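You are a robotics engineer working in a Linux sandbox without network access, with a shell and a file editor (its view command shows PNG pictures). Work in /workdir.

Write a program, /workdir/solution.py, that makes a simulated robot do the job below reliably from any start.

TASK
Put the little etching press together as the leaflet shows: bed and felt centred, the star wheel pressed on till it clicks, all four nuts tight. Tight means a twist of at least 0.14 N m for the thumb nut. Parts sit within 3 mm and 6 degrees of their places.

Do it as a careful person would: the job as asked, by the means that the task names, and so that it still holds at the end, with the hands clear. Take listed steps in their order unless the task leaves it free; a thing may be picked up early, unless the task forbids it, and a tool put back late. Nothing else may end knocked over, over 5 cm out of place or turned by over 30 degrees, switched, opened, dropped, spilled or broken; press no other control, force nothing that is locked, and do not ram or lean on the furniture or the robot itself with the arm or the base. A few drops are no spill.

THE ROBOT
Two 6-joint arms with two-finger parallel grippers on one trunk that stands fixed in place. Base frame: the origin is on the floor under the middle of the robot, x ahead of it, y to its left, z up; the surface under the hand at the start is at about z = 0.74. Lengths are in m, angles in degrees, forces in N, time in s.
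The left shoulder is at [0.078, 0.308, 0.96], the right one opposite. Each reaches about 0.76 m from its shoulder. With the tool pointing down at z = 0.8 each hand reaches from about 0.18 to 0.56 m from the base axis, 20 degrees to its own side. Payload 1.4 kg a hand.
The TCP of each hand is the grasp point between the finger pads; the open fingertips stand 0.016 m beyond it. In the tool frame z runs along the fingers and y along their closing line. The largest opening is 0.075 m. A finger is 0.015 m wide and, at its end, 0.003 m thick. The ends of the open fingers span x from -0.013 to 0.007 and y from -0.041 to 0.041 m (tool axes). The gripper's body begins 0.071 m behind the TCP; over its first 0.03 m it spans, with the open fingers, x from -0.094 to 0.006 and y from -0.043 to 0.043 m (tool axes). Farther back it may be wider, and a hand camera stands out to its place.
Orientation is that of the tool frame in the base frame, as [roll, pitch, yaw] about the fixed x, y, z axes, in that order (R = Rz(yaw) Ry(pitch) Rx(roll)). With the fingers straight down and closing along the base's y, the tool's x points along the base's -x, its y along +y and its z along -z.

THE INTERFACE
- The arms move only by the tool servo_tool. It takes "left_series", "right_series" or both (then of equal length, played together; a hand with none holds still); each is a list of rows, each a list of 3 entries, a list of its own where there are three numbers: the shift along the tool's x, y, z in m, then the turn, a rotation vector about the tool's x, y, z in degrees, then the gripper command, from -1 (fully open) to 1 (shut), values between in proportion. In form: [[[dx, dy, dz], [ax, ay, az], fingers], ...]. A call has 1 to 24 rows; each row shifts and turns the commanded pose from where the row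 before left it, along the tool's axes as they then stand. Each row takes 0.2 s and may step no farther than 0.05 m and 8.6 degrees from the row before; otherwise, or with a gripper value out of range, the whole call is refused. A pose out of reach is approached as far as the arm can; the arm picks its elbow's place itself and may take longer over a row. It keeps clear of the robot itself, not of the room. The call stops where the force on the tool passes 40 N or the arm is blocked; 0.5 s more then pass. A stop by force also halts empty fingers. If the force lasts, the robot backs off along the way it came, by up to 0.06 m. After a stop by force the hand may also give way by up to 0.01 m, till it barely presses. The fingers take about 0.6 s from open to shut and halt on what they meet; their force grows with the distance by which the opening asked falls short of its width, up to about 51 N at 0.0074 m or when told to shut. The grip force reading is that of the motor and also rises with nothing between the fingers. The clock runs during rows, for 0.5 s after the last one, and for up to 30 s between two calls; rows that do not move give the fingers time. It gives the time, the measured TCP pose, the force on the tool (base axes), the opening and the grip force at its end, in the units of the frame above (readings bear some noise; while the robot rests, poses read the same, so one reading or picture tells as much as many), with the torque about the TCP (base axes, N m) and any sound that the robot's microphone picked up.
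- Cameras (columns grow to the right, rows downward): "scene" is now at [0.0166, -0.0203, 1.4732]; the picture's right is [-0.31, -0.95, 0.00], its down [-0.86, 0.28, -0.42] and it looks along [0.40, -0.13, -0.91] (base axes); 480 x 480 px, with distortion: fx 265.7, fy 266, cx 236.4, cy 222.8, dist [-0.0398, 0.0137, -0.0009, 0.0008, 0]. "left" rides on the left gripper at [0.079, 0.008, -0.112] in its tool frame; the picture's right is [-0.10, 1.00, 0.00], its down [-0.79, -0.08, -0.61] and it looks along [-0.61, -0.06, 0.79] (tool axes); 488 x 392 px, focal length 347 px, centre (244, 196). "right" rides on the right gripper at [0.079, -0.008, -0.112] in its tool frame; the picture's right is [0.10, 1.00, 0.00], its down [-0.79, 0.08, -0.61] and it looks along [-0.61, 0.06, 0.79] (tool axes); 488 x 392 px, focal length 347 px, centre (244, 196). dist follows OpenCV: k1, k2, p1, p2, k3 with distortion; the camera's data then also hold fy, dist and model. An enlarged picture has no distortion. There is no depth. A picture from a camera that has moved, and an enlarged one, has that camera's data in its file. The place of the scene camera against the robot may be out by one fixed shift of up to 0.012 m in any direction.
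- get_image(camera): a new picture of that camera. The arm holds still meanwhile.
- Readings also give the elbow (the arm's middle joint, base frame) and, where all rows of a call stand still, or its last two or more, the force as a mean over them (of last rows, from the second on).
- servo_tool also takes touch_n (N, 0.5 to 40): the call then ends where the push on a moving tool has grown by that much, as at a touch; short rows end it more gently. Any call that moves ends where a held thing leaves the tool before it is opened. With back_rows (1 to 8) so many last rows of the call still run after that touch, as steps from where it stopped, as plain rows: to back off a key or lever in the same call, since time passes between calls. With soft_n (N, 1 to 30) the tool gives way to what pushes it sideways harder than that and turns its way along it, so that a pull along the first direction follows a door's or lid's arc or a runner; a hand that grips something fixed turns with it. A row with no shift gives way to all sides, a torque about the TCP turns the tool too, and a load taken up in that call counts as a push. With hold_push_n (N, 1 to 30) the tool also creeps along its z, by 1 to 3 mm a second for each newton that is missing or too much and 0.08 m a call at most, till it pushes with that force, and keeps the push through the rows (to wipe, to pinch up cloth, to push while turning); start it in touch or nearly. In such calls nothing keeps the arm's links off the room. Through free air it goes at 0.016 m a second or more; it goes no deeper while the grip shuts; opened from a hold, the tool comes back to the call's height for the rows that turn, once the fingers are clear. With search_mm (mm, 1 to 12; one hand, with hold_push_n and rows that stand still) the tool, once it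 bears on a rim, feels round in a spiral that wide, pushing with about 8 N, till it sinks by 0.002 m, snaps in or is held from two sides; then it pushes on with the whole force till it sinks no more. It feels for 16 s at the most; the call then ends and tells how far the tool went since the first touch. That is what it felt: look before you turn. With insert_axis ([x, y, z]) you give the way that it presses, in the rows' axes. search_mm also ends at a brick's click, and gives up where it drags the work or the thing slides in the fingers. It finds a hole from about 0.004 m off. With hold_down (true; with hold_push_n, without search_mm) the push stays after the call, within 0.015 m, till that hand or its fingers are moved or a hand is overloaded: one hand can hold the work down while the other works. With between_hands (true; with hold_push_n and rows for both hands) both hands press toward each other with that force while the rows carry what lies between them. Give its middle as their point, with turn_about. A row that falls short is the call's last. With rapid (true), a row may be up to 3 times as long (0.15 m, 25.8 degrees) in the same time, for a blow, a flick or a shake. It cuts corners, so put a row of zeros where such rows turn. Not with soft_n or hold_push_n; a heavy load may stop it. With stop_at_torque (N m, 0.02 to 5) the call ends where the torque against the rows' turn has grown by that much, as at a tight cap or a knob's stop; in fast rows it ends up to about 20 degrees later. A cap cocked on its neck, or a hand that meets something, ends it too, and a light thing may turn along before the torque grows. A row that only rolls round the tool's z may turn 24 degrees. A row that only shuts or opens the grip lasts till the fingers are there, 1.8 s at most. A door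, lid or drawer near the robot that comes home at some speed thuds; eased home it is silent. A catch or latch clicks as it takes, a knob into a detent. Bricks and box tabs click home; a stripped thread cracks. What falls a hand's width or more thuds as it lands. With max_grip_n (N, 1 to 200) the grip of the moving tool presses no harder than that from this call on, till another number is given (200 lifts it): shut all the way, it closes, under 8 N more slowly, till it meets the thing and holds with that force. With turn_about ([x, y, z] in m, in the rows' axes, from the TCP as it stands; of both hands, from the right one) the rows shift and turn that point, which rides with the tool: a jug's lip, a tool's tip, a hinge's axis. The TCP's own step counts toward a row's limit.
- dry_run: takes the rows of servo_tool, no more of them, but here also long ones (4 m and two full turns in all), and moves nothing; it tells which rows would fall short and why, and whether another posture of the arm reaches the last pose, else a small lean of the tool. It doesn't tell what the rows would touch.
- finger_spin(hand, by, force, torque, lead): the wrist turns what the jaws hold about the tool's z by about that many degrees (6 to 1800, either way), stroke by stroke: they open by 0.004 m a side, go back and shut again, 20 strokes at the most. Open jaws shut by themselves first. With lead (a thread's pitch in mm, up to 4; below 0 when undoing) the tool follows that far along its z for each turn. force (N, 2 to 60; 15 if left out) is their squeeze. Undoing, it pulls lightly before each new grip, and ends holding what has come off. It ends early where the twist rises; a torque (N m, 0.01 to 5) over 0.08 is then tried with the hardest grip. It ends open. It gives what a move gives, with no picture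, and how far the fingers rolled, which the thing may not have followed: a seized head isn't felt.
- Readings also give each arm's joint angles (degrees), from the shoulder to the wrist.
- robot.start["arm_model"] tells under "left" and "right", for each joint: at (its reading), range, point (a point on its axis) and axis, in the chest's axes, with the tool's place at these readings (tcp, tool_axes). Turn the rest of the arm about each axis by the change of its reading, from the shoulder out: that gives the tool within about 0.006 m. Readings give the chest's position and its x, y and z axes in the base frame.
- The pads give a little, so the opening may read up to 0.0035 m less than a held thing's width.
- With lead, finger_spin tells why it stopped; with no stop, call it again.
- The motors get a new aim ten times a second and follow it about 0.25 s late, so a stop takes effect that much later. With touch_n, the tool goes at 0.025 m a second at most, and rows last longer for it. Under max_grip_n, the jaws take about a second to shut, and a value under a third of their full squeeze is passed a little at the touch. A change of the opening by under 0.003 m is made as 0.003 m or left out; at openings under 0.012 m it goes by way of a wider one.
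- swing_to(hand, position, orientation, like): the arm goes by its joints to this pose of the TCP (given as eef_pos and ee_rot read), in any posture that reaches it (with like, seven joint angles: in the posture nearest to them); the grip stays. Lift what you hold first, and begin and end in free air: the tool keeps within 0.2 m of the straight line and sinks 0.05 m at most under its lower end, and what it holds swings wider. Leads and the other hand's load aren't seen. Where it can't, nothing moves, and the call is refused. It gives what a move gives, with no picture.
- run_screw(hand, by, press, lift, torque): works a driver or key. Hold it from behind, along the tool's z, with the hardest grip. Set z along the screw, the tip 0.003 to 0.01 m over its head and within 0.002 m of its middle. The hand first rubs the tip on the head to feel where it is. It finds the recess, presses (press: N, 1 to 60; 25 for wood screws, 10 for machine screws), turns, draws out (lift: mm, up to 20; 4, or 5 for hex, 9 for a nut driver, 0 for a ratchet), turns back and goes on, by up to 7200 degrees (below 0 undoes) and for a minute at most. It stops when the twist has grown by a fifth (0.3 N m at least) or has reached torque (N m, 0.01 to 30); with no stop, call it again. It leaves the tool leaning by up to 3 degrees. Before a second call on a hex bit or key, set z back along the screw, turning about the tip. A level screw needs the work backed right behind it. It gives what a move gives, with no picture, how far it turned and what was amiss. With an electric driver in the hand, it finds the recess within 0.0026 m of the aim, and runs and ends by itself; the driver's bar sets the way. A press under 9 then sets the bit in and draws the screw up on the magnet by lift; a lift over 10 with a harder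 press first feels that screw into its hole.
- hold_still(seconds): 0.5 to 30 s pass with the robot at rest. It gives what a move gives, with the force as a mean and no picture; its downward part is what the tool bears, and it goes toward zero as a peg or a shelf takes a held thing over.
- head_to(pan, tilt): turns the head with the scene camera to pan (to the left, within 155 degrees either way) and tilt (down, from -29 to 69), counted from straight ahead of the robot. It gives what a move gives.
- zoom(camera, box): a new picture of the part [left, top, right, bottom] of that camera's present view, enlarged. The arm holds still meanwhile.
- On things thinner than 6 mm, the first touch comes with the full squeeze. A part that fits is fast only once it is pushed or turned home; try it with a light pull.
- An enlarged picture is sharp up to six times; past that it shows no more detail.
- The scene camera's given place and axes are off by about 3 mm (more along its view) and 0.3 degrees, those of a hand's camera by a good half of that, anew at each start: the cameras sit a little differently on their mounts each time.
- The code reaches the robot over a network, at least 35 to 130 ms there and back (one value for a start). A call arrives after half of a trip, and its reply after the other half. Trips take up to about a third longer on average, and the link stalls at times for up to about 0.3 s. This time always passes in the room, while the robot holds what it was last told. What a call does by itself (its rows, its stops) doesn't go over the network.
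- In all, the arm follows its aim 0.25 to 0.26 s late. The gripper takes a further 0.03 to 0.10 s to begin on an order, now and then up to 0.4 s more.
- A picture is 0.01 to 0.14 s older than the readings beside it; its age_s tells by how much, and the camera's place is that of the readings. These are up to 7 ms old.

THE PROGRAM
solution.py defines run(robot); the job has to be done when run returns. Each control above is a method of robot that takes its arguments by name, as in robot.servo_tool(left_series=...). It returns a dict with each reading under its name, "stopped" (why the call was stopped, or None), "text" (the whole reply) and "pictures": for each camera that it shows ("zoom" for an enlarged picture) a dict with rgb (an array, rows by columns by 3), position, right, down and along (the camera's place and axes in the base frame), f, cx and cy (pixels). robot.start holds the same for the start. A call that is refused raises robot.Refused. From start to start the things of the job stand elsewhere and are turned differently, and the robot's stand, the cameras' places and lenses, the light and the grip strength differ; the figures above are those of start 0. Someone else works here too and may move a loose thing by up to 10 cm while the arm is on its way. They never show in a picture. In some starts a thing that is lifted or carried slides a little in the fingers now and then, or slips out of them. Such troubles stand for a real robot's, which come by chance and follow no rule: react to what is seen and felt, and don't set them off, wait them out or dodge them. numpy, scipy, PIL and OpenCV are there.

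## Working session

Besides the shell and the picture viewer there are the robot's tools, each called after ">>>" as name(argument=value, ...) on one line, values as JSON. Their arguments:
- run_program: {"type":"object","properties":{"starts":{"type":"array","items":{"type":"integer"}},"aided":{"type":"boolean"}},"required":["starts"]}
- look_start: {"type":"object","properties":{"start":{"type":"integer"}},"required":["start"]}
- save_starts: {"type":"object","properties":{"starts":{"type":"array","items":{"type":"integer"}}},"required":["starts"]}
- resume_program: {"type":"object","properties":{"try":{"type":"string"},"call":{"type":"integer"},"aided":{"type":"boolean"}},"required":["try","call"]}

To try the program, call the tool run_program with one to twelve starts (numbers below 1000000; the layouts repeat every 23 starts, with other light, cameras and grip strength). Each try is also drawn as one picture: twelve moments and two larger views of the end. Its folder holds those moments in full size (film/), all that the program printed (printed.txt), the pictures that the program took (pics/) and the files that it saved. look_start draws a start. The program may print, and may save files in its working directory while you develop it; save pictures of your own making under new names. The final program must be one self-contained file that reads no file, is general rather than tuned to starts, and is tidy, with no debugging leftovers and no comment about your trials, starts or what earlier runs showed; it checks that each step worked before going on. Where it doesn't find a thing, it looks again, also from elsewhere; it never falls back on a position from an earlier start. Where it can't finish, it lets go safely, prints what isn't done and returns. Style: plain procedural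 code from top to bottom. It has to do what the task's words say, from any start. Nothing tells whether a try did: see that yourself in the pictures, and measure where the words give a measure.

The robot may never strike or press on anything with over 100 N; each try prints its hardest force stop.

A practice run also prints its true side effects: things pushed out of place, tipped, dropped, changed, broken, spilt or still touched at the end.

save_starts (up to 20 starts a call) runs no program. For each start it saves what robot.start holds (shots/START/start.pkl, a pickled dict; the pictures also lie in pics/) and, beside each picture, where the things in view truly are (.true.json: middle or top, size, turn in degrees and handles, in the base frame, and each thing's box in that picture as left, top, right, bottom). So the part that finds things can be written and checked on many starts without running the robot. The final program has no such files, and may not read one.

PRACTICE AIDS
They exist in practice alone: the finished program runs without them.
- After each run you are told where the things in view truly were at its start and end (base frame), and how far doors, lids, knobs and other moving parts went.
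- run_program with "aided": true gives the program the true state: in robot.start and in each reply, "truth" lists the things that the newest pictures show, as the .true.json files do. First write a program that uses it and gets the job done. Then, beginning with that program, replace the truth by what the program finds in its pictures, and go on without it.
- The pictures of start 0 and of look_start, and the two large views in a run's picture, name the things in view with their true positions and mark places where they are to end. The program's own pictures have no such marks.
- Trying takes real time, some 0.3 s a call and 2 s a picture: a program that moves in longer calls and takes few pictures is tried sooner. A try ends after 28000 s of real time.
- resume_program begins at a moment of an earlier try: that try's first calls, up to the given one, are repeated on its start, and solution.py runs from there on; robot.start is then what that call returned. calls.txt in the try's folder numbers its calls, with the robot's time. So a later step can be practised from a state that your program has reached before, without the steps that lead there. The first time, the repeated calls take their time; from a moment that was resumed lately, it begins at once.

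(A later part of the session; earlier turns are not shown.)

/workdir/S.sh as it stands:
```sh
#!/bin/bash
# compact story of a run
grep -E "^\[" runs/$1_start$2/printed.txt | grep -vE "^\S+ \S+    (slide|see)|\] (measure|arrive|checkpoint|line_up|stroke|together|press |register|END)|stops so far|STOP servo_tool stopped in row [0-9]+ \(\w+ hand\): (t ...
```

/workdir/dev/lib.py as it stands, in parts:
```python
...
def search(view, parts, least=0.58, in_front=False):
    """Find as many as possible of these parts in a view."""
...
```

View /tmp/m.png

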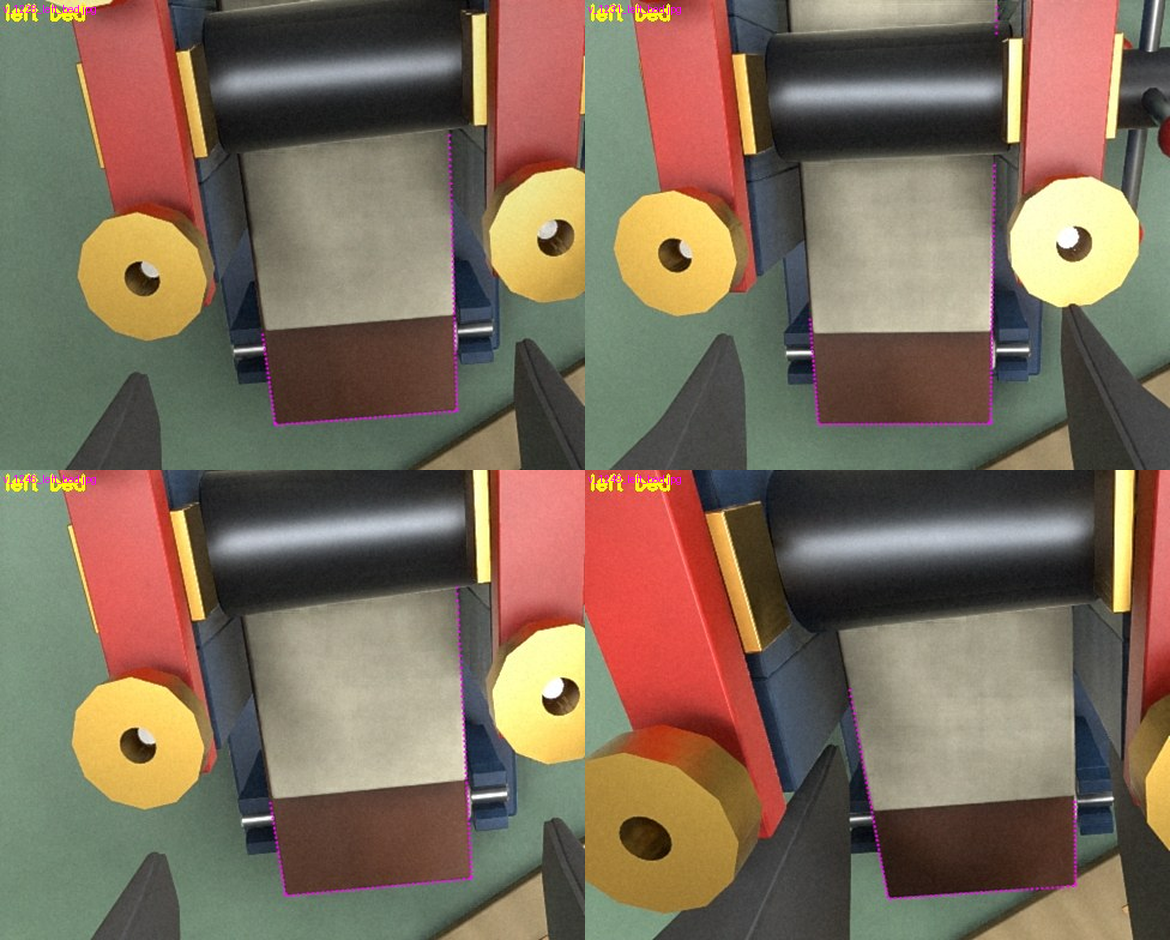

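```bash
cd /workdir; for d in runs/03[3-9]_* runs/04[0-2]_*; do grep -B1 -A1 -E "passed its limit|blocked" $d/printed.txt | grep -v "stops so far" | sed "s|^|$(basename $d) |" | cut -c1-170; done | grep -v "^\S* --" | head -90; W=125 ./S.sh 042 60 "screw|pull|creep|follow_base"
```

```text
033_start12 [1300 t2644] stroke 50 STOP [-0.04  0.01  0.03] [-1.2  1.5 -1. ] open 0.5 [ -2.7 -15.7   1.2  -3.5   0.8  -2. ] h 1.33
033_start12 [1301 t2647]   STOP servo_tool stopped in row 6 (left hand): the force on the tool passed its limit at 43 N (the readings are from after the stop)
033_start13 [3288 t8783] checkpoint trouble?
033_start13 [3289 t8785]   STOP servo_tool stopped in row 3 (left hand): the force on the tool passed its limit at 58 N (the readings are from after the stop)
033_start17 [1243 t2304]    slide left miss [ 18.2 -19.4   7.2  -5.9  -3.8   1.2] F [-9.7  2.3 10. ]
033_start17 [1244 t2306]   STOP servo_tool stopped in row 4 (left hand): the force on the tool passed its limit at 40 N (the readings are from after the stop)
034_start9 [345 t658]    slide left miss [-0.1 -1.  -2.7 -0.4  0.2 -0.1] F [ 1.6 -0.4 14.6]
034_start9 [346 t659]   STOP servo_tool stopped in row 1 (left hand): the force on the tool passed its limit at 40 N (the readings are from after the stop)
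038_start42 [270 t493]    slide left miss [-1.8 -2.7 -3.1 -0.4  0.2 -0.4] F [-3.6 -3.   0.5]
038_start42 [272 t495]   STOP servo_tool stopped in row 1 (left hand): the force on the tool passed its limit at 40 N (the readings are from after the stop)
042_start60 [1263 t2327] measure True bed miss [5.2 0.5 0.4 0.9 1.  1.4] in hand  
042_start60 [1264 t2329]   STOP servo_tool stopped in row 7 (left hand): the force on the tool passed its limit at 42 N (the readings are from after the stop)
042_start72 [1228 t2345]    see left bed True 0.85 n111 s1.1 [-2.2  1.1 -0.1 -0.3 -0.1 -0.2] 
042_start72 [1229 t2348]   STOP servo_tool stopped in row 8 (left hand): the force on the tool passed its limit at 54 N (the readings are from after the stop)
042_start72 [1229 t2348]    slide left miss [  5.5   3.1 -56.8   4.4  -0.8  -2.1] F [-1.1  3.8  8.2]
042_start72 [1230 t2349]   STOP servo_tool stopped in row 3 (left hand): the force on the tool passed its limit at 47 N (the readings are from after the stop)
042_start72 [1231 t2349]    see left bed True 0.84 n113 s1.2 [-0.9 -2.8 -1.5 -0.3  0.4 -0.4] 
042_start72 [1232 t2350]   STOP servo_tool stopped in row 3 (left hand): the force on the tool passed its limit at 59 N (the readings are from after the stop)
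042_start72 [1232 t2350] arrive [  4.9  -0.8 -75.3   6.8  -0.1  -3.7] 
042_start72 [1233 t2352]   STOP servo_tool stopped in row 3 (left hand): the force on the tool passed its limit at 67 N (the readings are from after the stop)
042_start72 [1233 t2352] arrive [  4.7  -1.1 -74.8   7.6  -0.9  -3.7] 
042_start72 [1234 t2353]   STOP servo_tool stopped in row 3 (left hand): the force on the tool passed its limit at 56 N (the readings are from after the stop)
[29 t62] [[66.34 66.34]
[29 t62] better_stances [([458., 0., 15.]), array([ 422., -40., -105.])] cpu3
[38 t106] grip nut right True cost 7.5 open 22.5 hold [ -0. 1. 16. 110. 143. -0.] lean 1 
[49 t126] put_down [ 480. -560. 747. 0. 0. -60.] 
[49 t126] set_aside True nut [ 480. -559. 747. -1. 0. -60.] cpu7
[49 t126] better_stances [([458., 0., 15.]), array([ 422., -40., -105.])] 
[62 t159] grip base left True cost 6.3 open 17.8 hold [-78. -47. 51. -98. 98. 45.] lean 50 
[72 t177] grip base right True cost 4.7 open 10.1 hold [ 84. 35. 62. -174. -0. 47.] lean 30 
[85 t199] haul miss [10.6 4.5 -0.1 0. -0. -1.6] 
[85 t199] better_stances [([446., 20., 0.]), array([446., -20., 0.])] 
[97 t227] grip base left True cost 4.7 open 9.9 hold [-84. 35. 62. 0. 150. -0.] lean 30 
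[107 t246] grip base right True cost 6.0 open 17.8 hold [ 78. -43. 51. -98. 98. 45.] lean 50 
[121 t271] haul miss [ 9. 4.4 -0.1 0. -0. 1.7] 
[121 t271] better_stances [([458., 0., 15.]), array([446., 20., 0.])] 
[133 t303] grip base left True cost 6.0 open 17.8 hold [ 78. 43. 51. 98. 98. -45.] lean 50 
[143 t323] grip base right True cost 4.7 open 10.1 hold [-84. -35. 62. 0. 150. -0.] lean 30 
[156 t342] haul miss [12.9 -0.1 -0.1 0. -0. -1.4] 
[156 t342] better_stances [] 
[167 t369] grip cheek left True cost 2.6 open 32.3 hold [ 23. 7. 109. 104. 104. -38.] lean 41 
[181 t388] enter False side 0 miss [ -1.2 3.2 -137.2 0.9 0.3 -0.5] 
[183 t388] lower False drop 0.0 miss [ -1.6 1.1 -137.4 0.1 0.4 -0.6] 
[199 t414] enter False side 0 miss [ 0.8 1.8 -137. 0.9 0.1 -0.6] 
[201 t414] lower False drop 0.0 miss [ 0.5 -0.1 -137.4 0.2 0.2 -0.7] 
[211 t425] enter False side 0 miss [ 0.1 6.7 -136.4 1.4 0.2 -0.7] 
[213 t425] lower False drop 0.0 miss [ 0.4 2.4 -137. -0.8 0.2 -0.7] 
[225 t440] enter True side 0 miss [ -1.5 0.6 -127. 0.1 -0.1 -0.1] 
[229 t446] lower True drop 0.0 miss [ 0.5 0.3 -2. -0. -0.1 -0.3] 
[234 t450] release 0 [('cheek', ([-0.7, -0.3, -0.3, 0.2, 0.1, -1.1]))] 
[245 t470] grip cheek left True cost 2.6 open 32.3 hold [-23. 7. 109. 104. 104. -38.] lean 40 
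[258 t490] enter True side 0 miss [ -0.9 0.5 -126.5 -0. 0.2 -0.1] 
[262 t496] lower True drop 0.0 miss [ 0. -0.4 -0.7 -0.7 -0.3 -0.3] 
[266 t501] release 1 [('cheek', ([-0.8, 0.6, -0.9, 0.1, 0. , -0.7]))] 
[275 t516] grip guide left True cost 13.2 open 12.4 hold [ 0. 9. 12. 104. 104. -38.] lean 39 
[293 t546] enter True side 1 miss [-0.3 1.2 -3.9 0.7 0. 0.3] 
[296 t547] lower True drop 0.0 miss [ 0.7 0.6 -0.1 -0.2 0. 0.3] 
[301 t552] release 0 [('guide', ([0. , 0.3, 0. , 0. , 0. , 0. ]))] 
[305 t561] grip guide left False cost 8.5 open 25.4 hold [ 0. 2. 15. 122. 122. -11.] lean 10 
[314 t572] grip guide left True cost 5.7 open 12.6 hold [ 0. 1. 12. 127. 127. -0.] lean 1 
[328 t592] enter True side 1 miss [ 0.1 0.1 -0.6 -0.4 0. -0. ] 
[331 t593] lower True drop 0.0 miss [-0.2 0.1 0.7 -1.7 0. -0.1] 
[336 t597] release 1 [('guide', ([-0. , -0.1, 0. , 0. , 0. , -0. ]))] 
[350 t630] grip drive right True cost 17.4 open 29.2 hold [ 0. -11. 12. -122. 122. 11.] lean 11 
[365 t653] enter True side 1 miss [ 0.5 0.2 -69.6 0.1 0. -0.4] 
[371 t658] lower True drop 30.0 miss [ -0.7 0.5 -30. 0.8 0. 0.6] cpu4
[377 t665] release 0 [('drive', ([-0. , 1.6, 0. , 0. , 0. , 0. ]))] 
[387 t683] grip wheel right True cost 7.4 open 20.6 hold [ -5. 5. 31. 54. 131. -20.] lean 40 
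[402 t708] enter False side 0 miss [ 1.1 10. 1.1 0.3 0. 0.6] 
[404 t708] lower False drop 0.0 miss [ 0.4 11.9 1.4 0.3 0. 0.8] 
[421 t745] enter True side 0 miss [-0.1 1.3 -0.8 0. 0. 0. ] 
[424 t746] lower True drop 0.0 miss [-0. 0.6 -0.1 -0.3 0. 0. ] 
[440 t773] hold_down True F [-3.41 -3.26 20.34] 
[445 t778] TEXT heard: snap
[456 t797] release 0 [('wheel', ([-0.1, 1.5, -0.5, -0.3, 0. , 0.1]))] 
[456 t797] set_aside False bed [ 646. -304. 762. -0. 0. 92.] 
[466 t818] grip felt right True cost 34.4 open 53.8 hold [ 1. 0. 15. 0. 180. 0.] lean 1 
[476 t833] put_down [ 456. -476. 742. 0. 0. 0.] 
[476 t833] set_aside True felt [ 457. -476. 743. -0. 0. -0.] 
[476 t833] set_aside False bed [ 646. -304. 762. -0. 0. 92.] 
[488 t856] draw_nearer None bed [ 610. -317. 762. 0. -1. 128.] 
[496 t873] grip bed right False cost 14.6 open 73.5 hold [ 61. 0. 12. 163. -0. -76.] lean 55 
[505 t884] grip bed right True cost 16.5 open 55.6 hold [ 67. 0. 12. 160. -11. -74.] lean 53 
[518 t905] enter True side 0 miss [ -0.1 -1.5 -42.8 -0.2 0.3 0.2] 
[521 t907] lower True drop 2.0 miss [ 0.3 -1.7 -1.4 -0.1 -0.2 0.6] 
[545 t947] TROUBLE the bed does not sit right 
[556 t970] grip bed left True cost 7.7 open 55.6 hold [ 64. 0. 9. -169. -0. 62.] lean 40 
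[568 t986] enter True side 0 miss [ 0.5 0.6 -41. -0.2 0.2 0.1] 
[571 t989] lower True drop 0.0 miss [-3. 0.6 -0.1 0.1 0.4 -0.6] 
[582 t1001] release 0 [('bed', ([-0.6, 1.7, 0.1, 0.3, -0.3, 0.3]))] 
[593 t1027] grip felt right True cost 19.0 open 53.3 hold [-59. 0. 16. 0. 140. -0.] lean 40 
[606 t1048] enter True side 0 miss [ 0. -0.9 -31.5 0. -0.2 0.2] 
[609 t1050] lower True drop 4.0 miss [ 0.7 0.3 -3.8 0.1 -0.4 0.4] 
[614 t1055] release 0 [('felt', ([ 0.8, 0.3, 0.7, 0.1, -0.1, 0.3]))] 
[624 t1072] grip top right True cost 4.6 open 29.2 hold [ 0. 5. 11. 116. 116. -21.] lean 21 
[639 t1096] enter False side 1 miss [ -1.9 0.2 -33.7 6.6 0. 2.9] 
[639 t1096] lower False drop 5.0 miss [ -1.9 0.2 -33.7 6.6 0. 2.9] 
[657 t1126] enter True side 1 miss [ 0. 0.8 -25.7 0.3 0. 0.2] 
[663 t1130] lower True drop 8.0 miss [ 0.1 -0.3 -9. -0.3 0. 0. ] cpu3
[668 t1135] release 0 [('top', ([-0., 0., 0., -0., 0., 0.]))] 
[680 t1161] grip block left True cost 1.8 open 21.8 hold [ -4. 0. 16. 0. 170. 0.] lean 10 
[692 t1180] enter True side 0 miss [-1.2 0.2 -5.1 -0. 0.3 -0.2] 
[695 t1182] lower True drop 0.0 miss [-2.3 0.5 0.6 0.4 1.1 -0.2] 
[703 t1196] release 0 [('block', ([-0.3, 0.2, 0.4, 0.2, 3.7, -0.2]))] 
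[714 t1214] grip block left True cost 4.3 open 21.8 hold [ -7. 0. 19. 0. 150. 0.] lean 30 
[727 t1236] enter True side 0 miss [-1.1 0.1 -6.9 -0.1 0.7 -0. ] 
[730 t1237] lower True drop 0.0 miss [-1.6 0.1 -0.5 0.6 0.7 -0.6] 
[735 t1241] release 1 [('block', ([ 0.8, 0.1, -0.4, 0.7, 1. , 0.6]))] 
[747 t1265] grip bridge left True cost 9.7 open 15.1 hold [ 19. 0. 12. -174. -0. 47.] lean 30 
[760 t1288] enter True side 0 miss [-0.8 -0.1 -5.1 -0.4 0.3 -0.1] 
[763 t1289] lower True drop 0.0 miss [-1.1 -0.7 0.3 0.3 0.6 -0.2] 
[768 t1293] release 0 [('bridge', ([ 0.5, -0.4, -0.6, 0.2, 2.1, 0. ]))] 
[778 t1309] grip bridge left True cost 14.2 open 14.7 hold [-19. 0. 15. 0. 150. -0.] lean 40 
[794 t1335] enter True side 0 miss [ 0.4 0.4 -5.6 0.2 0.1 -0. ] 
[797 t1336] lower True drop 0.0 miss [-1. 0.4 -0.3 0.2 0.5 -0.3] 
[805 t1355] release 1 [('bridge', ([0.2, 0.2, 0.2, 0.3, 1.7, 0.2]))] 
[814 t1369] grip nut left True cost 7.6 open 22.5 hold [ -5. -1. 15. -21. 159. 4.] lean 20 
[827 t1387] enter True side 0 miss [ 0.2 -0.5 -8. 0. 0.2 0. ] 
[829 t1387] lower True drop 6.5 miss [ 0.7 -0.3 -8. -0.1 0.1 0. ] 
[836 t1396] release 0 [('nut', ([ 0. , 0.3, -7.1, 0.3, -0.1, 0. ]))] 
[847 t1421] grip nut right True cost 8.7 open 22.5 hold [ 2. -6. 14. -126. 96. 34.] lean 30 
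[862 t1444] enter True side 0 miss [-0.9 0.2 -8.2 -0.1 0.3 0. ] 
[864 t1444] lower True drop 6.5 miss [ 0.1 1.1 -8.3 -0.1 0.3 0. ] 
[872 t1455] release 1 [('nut', ([ 0.3, 0.3, -7.3, 0. , -0.1, 0. ]))] 
[884 t1482] grip nut left True cost 5.4 open 22.5 hold [ -3. 1. 16. 22. 169. -2.] lean 10 
[896 t1498] enter True side 0 miss [ 0.6 0.4 -7.5 -0. 0.2 0. ] 
[898 t1498] lower True drop 6.5 miss [ 0.4 -0.1 -7.5 -0.2 -0. 0. ] 
[905 t1508] release 2 [('nut', ([ 0.4, 0.1, -6.8, -0.2, -0.2, 0. ]))] 
[915 t1526] grip nut left True cost 10.8 open 22.5 hold [ -3. -3. 15. -62. 149. 11.] lean 20 
[929 t1547] enter True side 0 miss [ 0.9 -0. -9.9 0.2 0.2 0. ] 
[931 t1547] lower True drop 6.5 miss [ 1.7 -0.2 -9. 2.8 5.9 0. ] 
[935 t1557] TROUBLE the nut has turned too far in the fingers 
[944 t1577] put_down [408. 580. 747. -0. -0. -90.] 
[954 t1596] grip nut left True cost 9.4 open 22.5 hold [ -5. -5. 14. -58. 140. 16.] lean 29 
[969 t1622] enter True side 0 miss [ 0.5 -0.3 -8.8 0.1 0.3 0. ] 
[971 t1622] lower True drop 6.5 miss [ 1.5 -0. -9.4 0.1 0. 0. ] 
[978 t1630] release 3 [('nut', ([ 0.4, 0.5, -7.4, 0. , 0.1, 0. ]))] 
[1237 t2294] centre [[-5.5, -2.0, 0.0], [-6.4, -0.5, 0.0]]
[1264 t2329] STOP stopped in row 7 (left hand): the force on the tool passed its limit at 42 N (the readings are from after t
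[1277 t2360] centre [[-4.6, 0.0, 0.0], [-6.5, -1.0, 0.0]]
[1323 t2432] centre [[-10.1, 3.4, 0.0], [-10.7, 3.0, 0.0]]
[1368 t2499] centre [[-0.4, 0.2, 0.0], [-0.8, 0.7, 0.0]]
[1772 t3297] centre [[-1.3, -0.6, 0.0], [-1.9, 0.1, 0.0]]
[1772 t3297] cpu 246 rss 637
```

```bash
cd /workdir; grep -E "^\[" runs/042_start60/printed.txt | awk -F'[][ ]' '($2>=1236 && $2<=1368)' | grep -vE "checkpoint|stops so far" | grep -vE "see \w+ (cheek|bridge|drive|base|felt)|see scene" | cut -c1-170
```

```text
[1237 t2294] centre [[-5.5, -2.0, 0.0], [-6.4, -0.5, 0.0]]
[1242 t2307]    see left bed True 0.85 n114 s1.5 [ 0.5 -0.9 -0.6 -1.3 -0.4  0.5] 
[1243 t2309]    slide left miss [-1.2  1.8  4.1 -0.4 -0.3  0.3] F [ 0.4 -0.6 -1. ]
[1244 t2311] arrive [-4.1 -2.   4.4 -0.1 -0.  -0.2] 
[1245 t2311]    see left bed True 0.84 n109 s2.1 [-0.8 -0.7 -0.5 -0.4 -0.3 -0. ] 
[1246 t2313] arrive [ 0.6 -0.4  2.6 -0.4 -0.2 -0.1] 
[1247 t2315]    slide left miss [-0.1  1.3 -1.3  0.  -0.  -0. ] F [-0.1  0.9  1.3]
[1248 t2316]    slide left miss [-0.9 -0.9 -0.4 -0.1  0.8 -0.2] F [-1.8 -2.3  3.6]
[1250 t2317]    see left bed True 0.84 n83 s3.4 [ 0.   2.1  0.7  0.1  0.  -0.7] 
[1251 t2317] measure True bed miss [5.2 0.8 0.8 0.9 1.  1. ] in hand  
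[1252 t2319]    slide left miss [ 3.3  1.2 -0.1  0.3 -0.5  0.1] F [-9.7 -0.9  5.5]
[1253 t2319]    see left bed True 0.84 n82 s1.8 [-2.4 -0.9  0.5 -0.1  0.  -0.3] 
[1254 t2319] measure True bed miss [5.3 0.6 0.6 1.  1.1 1.2] in hand  
[1255 t2322]    slide left miss [ 3.6  0.9  0.3  0.  -0.8 -0.1] F [-16.2  -5.   11.4]
[1256 t2322]    see left bed True 0.84 n82 s2.1 [-1.4 -1.2 -0.6 -0.2  0.  -0. ] 
[1257 t2322] measure True bed miss [5.1 0.7 0.4 1.  1.2 1.2] in hand  
[1258 t2324]    slide left miss [ 4.3  1.   0.3  0.4 -1.1  0.1] F [-21.2  -8.1  15. ]
[1259 t2324]    see left bed True 0.83 n81 s0.5 [-0.3  0.   0.1 -0.1  0.1 -0. ] 
[1260 t2324] measure True bed miss [4.5 0.2 0.4 1.  1.1 1.4] in hand  
[1261 t2327]    slide left miss [ 3.2  0.8  0.2  0.2 -0.7 -0. ] F [-26.6  -7.1  18.9]
[1262 t2327]    see left bed True 0.84 n81 s1.7 [-2.2 -0.8 -0.3 -0.1  0.   0.1] 
[1263 t2327] measure True bed miss [5.2 0.5 0.4 0.9 1.  1.4] in hand  
[1264 t2329]   STOP servo_tool stopped in row 7 (left hand): the force on the tool passed its limit at 42 N (the readings are from after the stop)
[1264 t2329]    slide left miss [ 7.4  4.4 -1.3  0.6 -1.2  0.4] F [-7.2 -2.7  7.6]
[1265 t2329]    see left bed True 0.85 n79 s3.7 [ 1.6  2.3 -0.2 -0.1  0.1 -0. ] 
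[1266 t2329] measure True bed miss [5.7 1.  0.5 0.8 1.  1.4] in hand  
[1268 t2333]    slide left miss [-1.1 -4.8  5.8 -0.8 -0.6 -0.4] F [ 0.8 -1.5 -1.5]
[1272 t2345] measure True bed miss [4.9 1.  0.5 0.9 1.1 1.2] in hand  
[1275 t2353]    see right bed True 0.80 n215 s0.7 [ 0.   1.8 -0.6  1.2  0.8 -0.4] 
[1275 t2353] measure True bed miss [ 4.6 -0.   0.5 -0.4  0.6  1.6] in hand  
[1277 t2360] centre [[-4.6, 0.0, 0.0], [-6.5, -1.0, 0.0]]
[1281 t2372]    see left bed True 0.79 n42 s2.1 [ 0.2  3.9 -0.3 -1.3 -0.6  1.1] 
[1282 t2374]    slide left miss [-0.5  0.4  2.2 -0.2 -0.2 -0.1] F [ 0.7 -1.7  1.1]
[1283 t2376] arrive [-3.1 -1.7  2.9 -0.3  0.1 -0.4] 
[1284 t2376]    see left bed True 0.79 n129 s2.0 [ 0.  -5.3  1.6  0.6  1.2 -0.3] 
[1285 t2378] arrive [ 0.2 -1.  -0.7  0.   0.2  0.1] 
[1286 t2381] arrive [ 0.  -0.   0.8  0.   0.  -0.1] 
[1287 t2382]    slide left miss [-0.1  0.4 -1.5  0.2  0.2 -0.1] F [0.2 0.1 2. ]
[1289 t2384]    see left bed True 0.71 n109 s0.8 [ 0.3  0.1 -0.  -0.2 -0.   0. ] 
[1290 t2384] measure True bed miss [ 4.2  1.1  0.3  0.  -0.2  0.9] in hand  
[1291 t2387]    slide left miss [ 0.7  0.7 -0.3 -0.1 -0.  -0.2] F [-3.2  0.9  0.7]
[1292 t2387]    see left bed True 0.71 n110 s0.7 [ 0.1 -0.2  0.  -0.1 -0.   0.1] 
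[1293 t2387] measure True bed miss [-0.2  0.8  0.3  0.1 -0.2  0.9] in hand  
[1294 t2389]    slide left miss [ 0.   0.3 -0.2 -0.1 -0.1 -0.1] F [-2.6 -2.8  2.9]
[1295 t2389]    see left bed True 0.70 n108 s2.4 [ 6.6  1.4 -2.5  0.3  1.   3.7] 
[1296 t2389] measure True bed miss [-6.4  1.4  2.9 -0.6 -1.2 -3. ] in hand  
[1297 t2392]    slide left miss [-3.8  1.6 -0.9  0.2  0.5  0.2] F [ 3.2 -3.1  1.5]
[1298 t2392]    see left bed True 0.70 n140 s1.7 [-3.7 -0.8  1.4 -1.1 -0.5 -4.9] 
[1299 t2392] measure True bed miss [-0.7  1.   1.2  0.4 -0.7  1.1] in hand  
[1300 t2394]    slide left miss [-2.   0.4 -0.2 -0.1  0.2  0.1] F [ 2.9 -4.5  0.3]
[1301 t2394]    see left bed True 0.68 n110 s1.7 [-1.8 -0.5  0.6  0.2 -0.1 -0. ] 
[1302 t2394] measure True bed miss [ 2.4  0.1  0.8  0.3 -0.5  1.3] in hand  
[1303 t2396]    slide left miss [-0.   0.8  0.1 -0.   0.1  0.1] F [ 3.9 -4.5  0.2]
[1304 t2396]    see left bed True 0.72 n109 s1.8 [ 5.1 -0.9 -1.4  0.2  0.5  1.1] 
[1305 t2396] measure True bed miss [-0.1  2.3  2.2 -0.1 -0.9  0.5] in hand  
[1306 t2398]    slide left miss [-1.4  0.8 -0.3  0.4  0.2  0. ] F [ 6.1 -5.1 -0.9]
[1307 t2398]    see left bed True 0.74 n109 s3.4 [ 2.4  0.9  0.  -0.6 -0.2 -0.5] 
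[1308 t2398] measure True bed miss [-0.1  1.2  2.1  0.2 -0.9  1. ] in hand  
[1309 t2400]    slide left miss [-1.8  0.5  0.2 -0.   0.1  0.1] F [ 5.4 -5.2 -0.2]
[1310 t2400]    see left bed True 0.75 n111 s2.0 [ 0.   0.3  0.3 -0.2 -0.3 -0.2] 
[1311 t2400] measure True bed miss [ 0.7  0.9  1.9  0.4 -0.8  1.1] in hand  
[1312 t2402]    slide left miss [ 0.3  1.  -0.3  0.  -0.  -0.1] F [ 4.8 -5.3  0.6]
[1315 t2406]    slide left miss [ 1.5 -1.1  2.6 -0.2 -0.2  0. ] F [ 1.1  0.1 -2.4]
[1318 t2416] measure True bed miss [ 7.6 -1.   4.5 -1.4  1.4  1.4] in hand  
[1321 t2424]    see right bed True 0.82 n210 s1.5 [-3.   1.8  3.2 -0.9  0.4 -0.9] 
[1321 t2424] measure True bed miss [10.1 -3.4  1.1 -0.6  0.8  2.2] in hand  
[1323 t2432] centre [[-10.1, 3.4, 0.0], [-10.7, 3.0, 0.0]]
[1327 t2444]    see left bed True 0.79 n167 s2.3 [ 2.2 -2.6  3.1 -0.9 -0.7  0.4] 
[1328 t2445]    slide left miss [-0.5 -0.2  0.9 -0.3 -0.1  0.2] F [-1.9  2.9 -0.1]
[1329 t2447] arrive [ 1.5  1.6  1.8 -0.1  0.1  0.2] 
[1330 t2447]    see left bed True 0.77 n168 s1.8 [-0.5 -0.9  0.7 -0.1  0.2 -0.1] 
[1331 t2449] arrive [-0.4 -0.1 -1.   0.2 -0.2  0.1] 
[1332 t2451]    slide left miss [-0.4  0.2 -1.1  0.2  0.1 -0.1] F [-0.5  0.9  1.8]
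[1334 t2452]    see left bed True 0.84 n94 s0.7 [ 0.7  0.5 -0.2  0.1  0.   0.1] 
[1335 t2452] measure True bed miss [ 9.  -1.2 -0.9  0.1  0.9  1.8] in hand  
[1336 t2456]    slide left miss [ 3.4 -1.2  0.1 -0.2 -0.3 -0.4] F [-5.3  1.1  1.1]
[1337 t2456]    see left bed True 0.84 n94 s1.7 [-0.6 -0.4 -0.4 -0.1  0.2  0.4] 
[1338 t2456] measure True bed miss [ 2.7 -1.5 -0.5  0.2  0.7  1.4] in hand  
[1339 t2458]    slide left miss [ 1.6 -0.6 -0.2 -0.1 -0.3  0.1] F [-5.1  2.9  1.6]
[1340 t2458]    see left bed True 0.85 n94 s0.8 [ 0.7  0.1 -0.1  0.1 -0.  -0.2] 
[1341 t2458] measure True bed miss [-0.3 -0.9 -0.5  0.1  0.7  1.5] in hand  
[1342 t2459]    slide left miss [ 1.2 -0.9 -0.1 -0.2 -0.3 -0. ] F [-6.   3.9  3.4]
[1343 t2459]    see left bed True 0.84 n94 s1.1 [ 0.4 -0.  -0.3  0.2  0.1 -0.1] 
[1344 t2459] measure True bed miss [-0.4 -0.8 -0.4  0.1  0.7  1.5] in hand  
[1345 t2461]    slide left miss [ 0.4 -1.  -0.  -0.1 -0.2 -0.1] F [-7.7  2.4  4.4]
[1346 t2461]    see left bed True 0.84 n94 s0.8 [ 0.3  0.3 -0.   0.1  0.1  0.1] 
[1347 t2461] measure True bed miss [-1.3 -0.9 -0.3 -0.   0.7  1.4] in hand  
[1348 t2463]    slide left miss [-0.1 -0.6  0.1 -0.4 -0.3 -0. ] F [-6.4  3.7  4.3]
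[1349 t2463]    see left bed True 0.84 n94 s1.6 [ 0.2  0.1 -0.2  0.3  0.1 -0.1] 
[1350 t2463] measure True bed miss [-1.6 -0.4 -0.3 -0.2  0.7  1.5] in hand  
[1351 t2464]    slide left miss [-0.3 -0.5 -0.1 -0.1 -0.1  0. ] F [-5.6  4.4  5. ]
[1352 t2464]    see left bed True 0.84 n94 s1.4 [ 0.2  0.2 -0.1  0.2  0.1 -0. ] 
[1353 t2464] measure True bed miss [-1.8 -0.2 -0.3 -0.3  0.7  1.4] in hand  
[1354 t2465]    slide left miss [-0.5 -0.6 -0.3 -0.2 -0.1 -0. ] F [-5.1  5.7  5. ]
[1355 t2465]    see left bed True 0.84 n94 s1.8 [ 0.3  0.1  0.1  0.3  0.1 -0. ] 
[1356 t2465] measure True bed miss [-2.4 -0.1 -0.3 -0.4  0.7  1.4] in hand  
[1357 t2467]    slide left miss [-1.  -0.6  0.3 -0.1 -0.1  0. ] F [-4.9  5.9  5.4]
[1360 t2470]    slide left miss [-1.3  1.9  3.   0.5  0.3  0. ] F [-0.1  0.  -2.2]
[1363 t2481] measure True bed miss [ 0.2 -0.4 -0.4 -0.5  0.8  1.1] in hand  
[1366 t2490]    see left bed True 0.77 n257 s1.9 [ 1.6 -0.2 -2.3  0.1  0.1 -0.1] 
[1366 t2490] measure True bed miss [ 0.4 -0.2 -0.4 -0.5  0.8  1.1] in hand  
[1368 t2499] centre [[-0.4, 0.2, 0.0], [-0.8, 0.7, 0.0]]
[1368 t2499] screw 0 1.7
```

```bash
cd /workdir; grep -E "^\[" runs/042_start60/printed.txt | awk -F'[][ ]' '($2>=519 && $2<=546)' | grep -vE "checkpoint|stops so far" | grep -vE "see \w+ (cheek|bridge|drive|base|felt)" | cut -c1-170;  for r in 72 88 85 60 66 44; do grep -h "centre" runs/042_start$r/printed.txt | tr '\n' ' '; echo; done; grep -h "centre" runs/038_start*/printed.txt runs/040_start*/printed.txt
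```

```text
[519 t907]    slide right miss [-0.5 -2.  -0.1 -0.  -0.   0.3] F [ 0.1  1.  -0.5]
[520 t907]    see right bed True 0.77 n163 s0.9 [ 1.   0.3 -0.3 -0.   0.2  0. ] 
[521 t907]    see scene bed True 0.73 n78 s1.6 [-0.3 -0.6 -1.1 -0.1  0.1 -0. ] 
[521 t907] measure True bed miss [ 0.3 -1.7 -1.4 -0.1 -0.2  0.6] in hand [ -35.    1.   57. -161.    3.   76.] 
[521 t907] lower True drop 2.0 miss [ 0.3 -1.7 -1.4 -0.1 -0.2  0.6] 
[522 t912] creep None [-1.9 -0.4 -1.1 -0.5  0.2  0.4] F [-0.1  0.4  1. ] 
[523 t912]    see right bed True 0.81 n164 s0.9 [ 1.1  0.4 -0.1  0.1  0.   0.1] 
[524 t912]    see scene bed True 0.79 n103 s1.3 [-1.  -0.2  0.7 -0.1  0.  -0.2] 
[524 t912] measure True bed miss [-1.2  1.8 -2.9 -0.4  0.3  0.8] in hand [ -35.    1.   57. -161.    3.   76.] 
[525 t916] creep None [ 0.6 -2.2 -0.8 -0.3 -0.1  0.2] F [-1.1  0.7  1.3] 
[526 t916]    see right bed True 0.83 n162 s1.1 [ 1.3  0.4 -0.1  0.1  0.   0. ] 
[527 t916]    see scene bed True 0.72 n79 s1.4 [-2.3 -0.4  2.4 -0.1  0.1 -0. ] 
[527 t916] measure True bed miss [ 0.9 -1.9 -3.  -0.3  0.   0.2] in hand [ -35.    1.   57. -161.    3.   76.] 
[528 t920] creep None [-2.3 -0.3 -1.6 -0.4  0.   0.6] F [-0.5 -0.2  1.1] 
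[529 t920]    see right bed True 0.82 n162 s1.1 [ 1.4  0.5 -0.1  0.1  0.   0.1] 
[530 t920]    see scene bed True 0.73 n89 s0.6 [ 2.5 -0.2 -3.9  0.   0.  -0. ] 
[530 t920] measure True bed miss [-1.9  0.6 -3.3 -0.5  0.1  0.1] in hand [ -35.    1.   57. -161.    3.   76.] 
[531 t924] creep None [-1.1 -1.8 -1.3  0.1  0.2  0.1] F [ 0.4  0.7 -0.5] 
[532 t924]    see right bed True 0.82 n162 s1.0 [ 1.3  0.4 -0.1  0.   0.  -0. ] 
[533 t924]    see scene bed True 0.73 n82 s1.3 [-1.5 -0.4  1.2 -0.1  0.1 -0. ] 
[533 t924] measure True bed miss [ 0.7 -1.4 -3.1  0.1  0.1  0.5] in hand [ -34.    1.   57. -161.    3.   76.] 
[534 t928] creep None [-2.3 -0.4 -1.8 -0.6  0.1  0.5] F [-0.1  1.   0.6] 
[535 t928]    see right bed True 0.81 n162 s1.1 [ 1.3  0.5 -0.1 -0.   0.   0.1] 
[536 t928]    see scene bed True 0.75 n103 s1.2 [-1.6 -0.1  1.5 -0.2  0.  -0.1] 
[536 t928] measure True bed miss [-0.6  1.6 -4.  -0.4  0.3  0.6] in hand [ -34.    1.   57. -161.    3.   76.] 
[539 t933]    slide right miss [-0.4 -0.1  0.6 -0.6  0.6  0. ] F [ 0.4  0.1 -2.1]
[540 t933]    see right bed True 0.85 n137 s2.7 [ 4.7 -0.9 -0.9  0.  -0.1 -0.3] 
[541 t933]    see scene bed True 0.69 n98 s2.1 [ 1.8  0.4 -2.4 -0.4  0.  -0.5] 
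[541 t933] measure True bed miss [-2.4  2.2 -0.   0.3  0.   0.4] in hand  
[543 t938]    see right bed True 0.85 n235 s2.4 [ 3.9 -1.4 -2.5  0.3 -0.  -0.2] 
[543 t938] measure True bed miss [-1.6  2.2 -0.  -0.2  0.1  0.2] in hand  
[545 t947] TROUBLE the bed does not sit right ['advance', 'advance', 'g', 'release']
[1224 t2337] centre [[2.4, 0.4, 0.0], [4.6, -0.9, 0.0]] [1242 t2373] centre [[2.4, 0.1, 0.0], [4.6, -0.8, 0.0]] [1274 t2426] centre [[-1.7, 1.2, 0.0], [0.4, 0.4, 0.0]] [1568 t2910] centre [[-1.6, 1.2, 0.0], [0.1, 0.7, 0.0]] 
[1050 t1970] centre [[2.2, -0.5, 0.0], [4.8, -0.2, 0.0]] [1085 t2029] centre [[5.8, -1.8, 0.0], [-0.9, -1.4, 0.0]] [1129 t2086] centre [[1.2, -0.6, 0.0], [1.9, -0.2, 0.0]] [1930 t3442] centre [[1.7, -0.7, 0.0], [3.2, -0.3, 0.0]] [1976 t3512] centre [[0.9, -1.4, 0.0], [-0.7, 1.4, 0.0]] 
[1357 t2455] centre [[-4.2, -0.9, 0.0], [-5.5, -0.2, 0.0]] [1390 t2518] centre [[-0.3, -0.9, 0.0], [-1.7, -0.5, 0.0]] [1810 t3349] centre [[-0.2, -0.6, 0.0], [-1.7, 0.0, 0.0]] 
[1237 t2294] centre [[-5.5, -2.0, 0.0], [-6.4, -0.5, 0.0]] [1277 t2360] centre [[-4.6, 0.0, 0.0], [-6.5, -1.0, 0.0]] [1323 t2432] centre [[-10.1, 3.4, 0.0], [-10.7, 3.0, 0.0]] [1368 t2499] centre [[-0.4, 0.2, 0.0], [-0.8, 0.7, 0.0]] [1772 t3297] centre [[-1.3, -0.6, 0.0], [-1.9, 0.1, 0.0]] 
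[1255 t2294] centre [[0.4, 0.7, 0.0], [3.0, 1.4, 0.0]] [1299 t2360] centre [[-2.7, -1.3, 0.0], [2.2, -0.8, 0.0]] [1331 t2416] centre [[-3.0, 0.3, 0.0], [-0.3, 0.5, 0.0]] [1376 t2482] centre [[-2.1, -0.3, 0.0], [1.9, 0.4, 0.0]] [1677 t2997] centre [[-1.7, -0.0, 0.0], [1.5, 0.5, 0.0]] 
[1186 t2220] centre [[-4.8, 0.8, 0.0], [-3.4, -0.3, 0.0]] [1214 t2280] centre [[-1.2, 0.5, 0.0], [0.2, -0.2, 0.0]] [1601 t3062] centre [[-1.0, 0.9, 0.0], [-0.0, -0.1, 0.0]] 
[2067 t3449] centre [[-1.7, -0.5, 0.0], [-4.1, 3.9, 0.0]]
[2115 t3520] centre [[0.0, -3.2, 0.0], [-2.9, 1.0, 0.0]]
[2160 t3580] centre [[0.3, -2.4, 0.0], [-2.6, 1.2, 0.0]]
[2160 t3580] TROUBLE no way to take hold of the bed ['attempt', 'attempt', 'f', 'centre_bed']
[2166 t3595] centre [[0.8, -1.6, 0.0], [-2.5, 1.3, 0.0]]
[2195 t3650] centre [[1.4, -1.2, 0.0], [-2.0, 0.8, 0.0]]
[2467 t4142] centre [[1.5, -1.0, 0.0], [-1.8, 1.3, 0.0]]
[1967 t3365] centre [[6.9, 1.0, 0.0], [5.7, -0.5, 0.0]]
[2000 t3423] centre [[2.4, 0.8, 0.0], [1.7, -0.7, 0.0]]
[2055 t3506] centre [[0.7, 2.3, 0.0], [0.8, 0.1, 0.0]]
[2416 t4179] centre [[0.3, 2.1, 0.0], [0.6, 0.0, 0.0]]
[1373 t2437] centre [[-6.1, -2.4, 0.0], [-6.1, 1.0, 0.0]]
[1418 t2507] centre [[-1.5, -1.9, 0.0], [-2.4, 1.4, 0.0]]
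[1443 t2556] centre [[-2.2, -1.7, 0.0], [-2.2, 1.4, 0.0]]
[1466 t2606] centre [[-1.7, -1.7, 0.0], [-2.1, 1.5, 0.0]]
[1793 t3181] centre [[-1.4, -1.6, 0.0], [-2.4, 1.5, 0.0]]
[1815 t3229] centre [[-1.2, -1.5, 0.0], [-2.1, 1.5, 0.0]]
[1073 t2004] centre [[-0.5, -0.9, 0.0], [-1.2, -0.1, 0.0]]
[1388 t2628] centre [[-0.4, -0.8, 0.0], [-1.3, 0.0, 0.0]]
```

```bash
cd /workdir; cat > dev/lay.py <<'E'
import sys,re,glob
for d in sorted(sum([glob.glob(f'/workdir/runs/{r}_start*') for r in sys.argv[1:]],[])):
    last={};out=[];drop='';lean=''
    for l in open(d+'/printed.txt'):
        m=re.search(r'measure True (bed|felt) miss \[([^]]*)\] in hand (\[?)',l)
        if m and m.group(3): last[m.group(1)]=' '.join(m.group(2).split()[:3])
        m=re.search(r'lower True drop (\S+)',l)
        if m: drop=m.group(1)
        m=re.search(r'grip (bed|felt).*hold \[\s*(\S+).*lean (\d+)',l)
        if m: lean=m.group(2)+'/'+m.group(3)
        m=re.search(r"release 0 \[\('(bed|felt)', array\(\[([^]]*)\]",l)
        if m: out.append(f"{m.group(1)} g{lean} d{drop} ({last.get(m.group(1))})->({' '.join(m.group(2).replace(',',' ').split()[:2])})")
        m=re.search(r'centre (\[.*)',l)
        if m: c=eval(m.group(1));out.append(f'C{c[0][:2]}{c[1][:2]}');break
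    if out: print(d.split('/')[-1],' '.join(out))
E
python3 dev/lay.py 033 037 038 040 042; ls runs/042_start88 | grep -v "^v_\|^ck_"; ls runs/042_start88/film | head -40
```

```text
037_start18 bed g93./21 d2.0 (-0.5 -0.6 -4.3)->(-1.4 -0.6) felt g63./1 d4.0 (0.3 0.3 -6.7)->(1.1 1.4) C[-4.5, -0.2][-4.0, -2.9]
037_start20 bed g97./40 d2.0 (0.1 1.9 -4.6)->(-0.3 1.4) felt g60./10 d4.0 (-0.7 0.3 -3.8)->(-0.5 0.3)
037_start21 bed g93./20 d2.0 (-0.1 0. -0.5)->(0.2 -0.1) felt g63./30 d0.0 (0.1 1.5 -3.8)->(-0.6 1.1)
037_start22 bed g65./40 d0.0 (1. 0.7 -0.6)->(0.7 0.1) felt g-60./10 d4.0 (0.5 -0.3 -4.3)->(0.7 -0.2) C[-2.1, -0.1][-1.9, 1.4]
037_start23 bed g-83./20 d2.0 (1. -0.1 -0.2)->(0.7 -0.7) felt g-57./0 d4.0 (0.8 0.2 -3.)->(1.5 0.3) C[2.3, 0.5][-0.9, 0.5]
037_start30 bed g57./8 d0.0 (0.8 -0.5 -3.4)->(0.7 1.4) felt g-60./10 d0.0 (-0.2 -0. 0.2)->(0.6 0.6)
038_start24 bed g-73./10 d2.0 (-1.5 -1.3 -0.8)->(-0.3 -1.) felt g-60./11 d4.0 (0.9 0.2 -1.3)->(-1.8 0.1) C[-1.7, -0.5][-4.1, 3.9]
038_start26 bed g57./9 d0.0 (-0.5 0.8 -0.2)->(-1.6 -0.3)
038_start33 bed g95./30 d2.0 (1.2 0.1 -3.)->(0.1 -0.8) felt g60./9 d4.0 (-0.6 -0. -3.4)->(0.1 0.4) C[6.9, 1.0][5.7, -0.5]
038_start34 bed g-64./41 d0.0 (3.5 -0.1 -0.9)->(0.3 1.1) felt g-63./30 d4.0 (-0.1 -0.4 -4.3)->(0.1 -0.1) C[-6.1, -2.4][-6.1, 1.0]
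038_start42 bed g-65./40 d0.0 (-0.2 -0. -0.5)->(0.6 -1.6)
040_start36 bed g83./22 d2.0 (-0.7 -0. -2.5)->(-0.3 1.1) felt g-62./20 d4.0 (-0.1 1. -2.9)->(0.1 0.5) C[-0.5, -0.9][-1.2, -0.1]
040_start43 bed g65./43 d0.0 (-0.6 0.7 -0.1)->(-0.5 1.2) felt g-59./41 d4.0 (0.5 -0.6 -3.5)->(1.7 -0.8)
042_start44 bed g93./20 d2.0 (0.7 -0.1 -2.1)->(-0.7 -1.1) felt g-59./39 d4.0 (-1.3 2.8 -4.6)->(-0.5 -0.4) C[-4.8, 0.8][-3.4, -0.3]
042_start60 bed g64./40 d0.0 (0.2 0.9 0.1)->(-0.6 1.7) felt g-59./40 d4.0 (0.7 0.3 -3.8)->(0.8 0.3) C[-5.5, -2.0][-6.4, -0.5]
042_start66 bed g93./18 d2.0 (-0.5 0.6 -1.6)->(-1.3 -0.2) felt g-59./40 d4.0 (-1.5 -0.5 -2.8)->(-1.8 -0.4) C[0.4, 0.7][3.0, 1.4]
042_start72 bed g-65./40 d0.0 (0.6 -0.2 -0.)->(0.7 -0.3) felt g59./40 d4.0 (-0.2 0.4 -2.7)->(-2. 0.8) C[2.4, 0.4][4.6, -0.9]
042_start85 bed g95./24 d2.0 (0.4 0.1 -0.5)->(0.4 1.3) felt g-59./36 d4.0 (0.6 -0.2 -3.8)->(1. 1.1) C[-4.2, -0.9][-5.5, -0.2]
042_start88 bed g-65./39 d0.0 (-0.2 0.4 0.2)->(-0.7 1.) felt g59./40 d4.0 (-0.5 0.1 -2.8)->(-0.5 0.1) C[2.2, -0.5][4.8, -0.2]
calls.txt
film
film.png
pics
printed.txt
solution.py
00_0s.png
01_58s.png
02_193s.png
03_301s.png
04_586s.png
05_897s.png
06_1228s.png
07_1517s.png
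08_2079s.png
09_2561s.png
10_3315s.png
11_3512s.png
```

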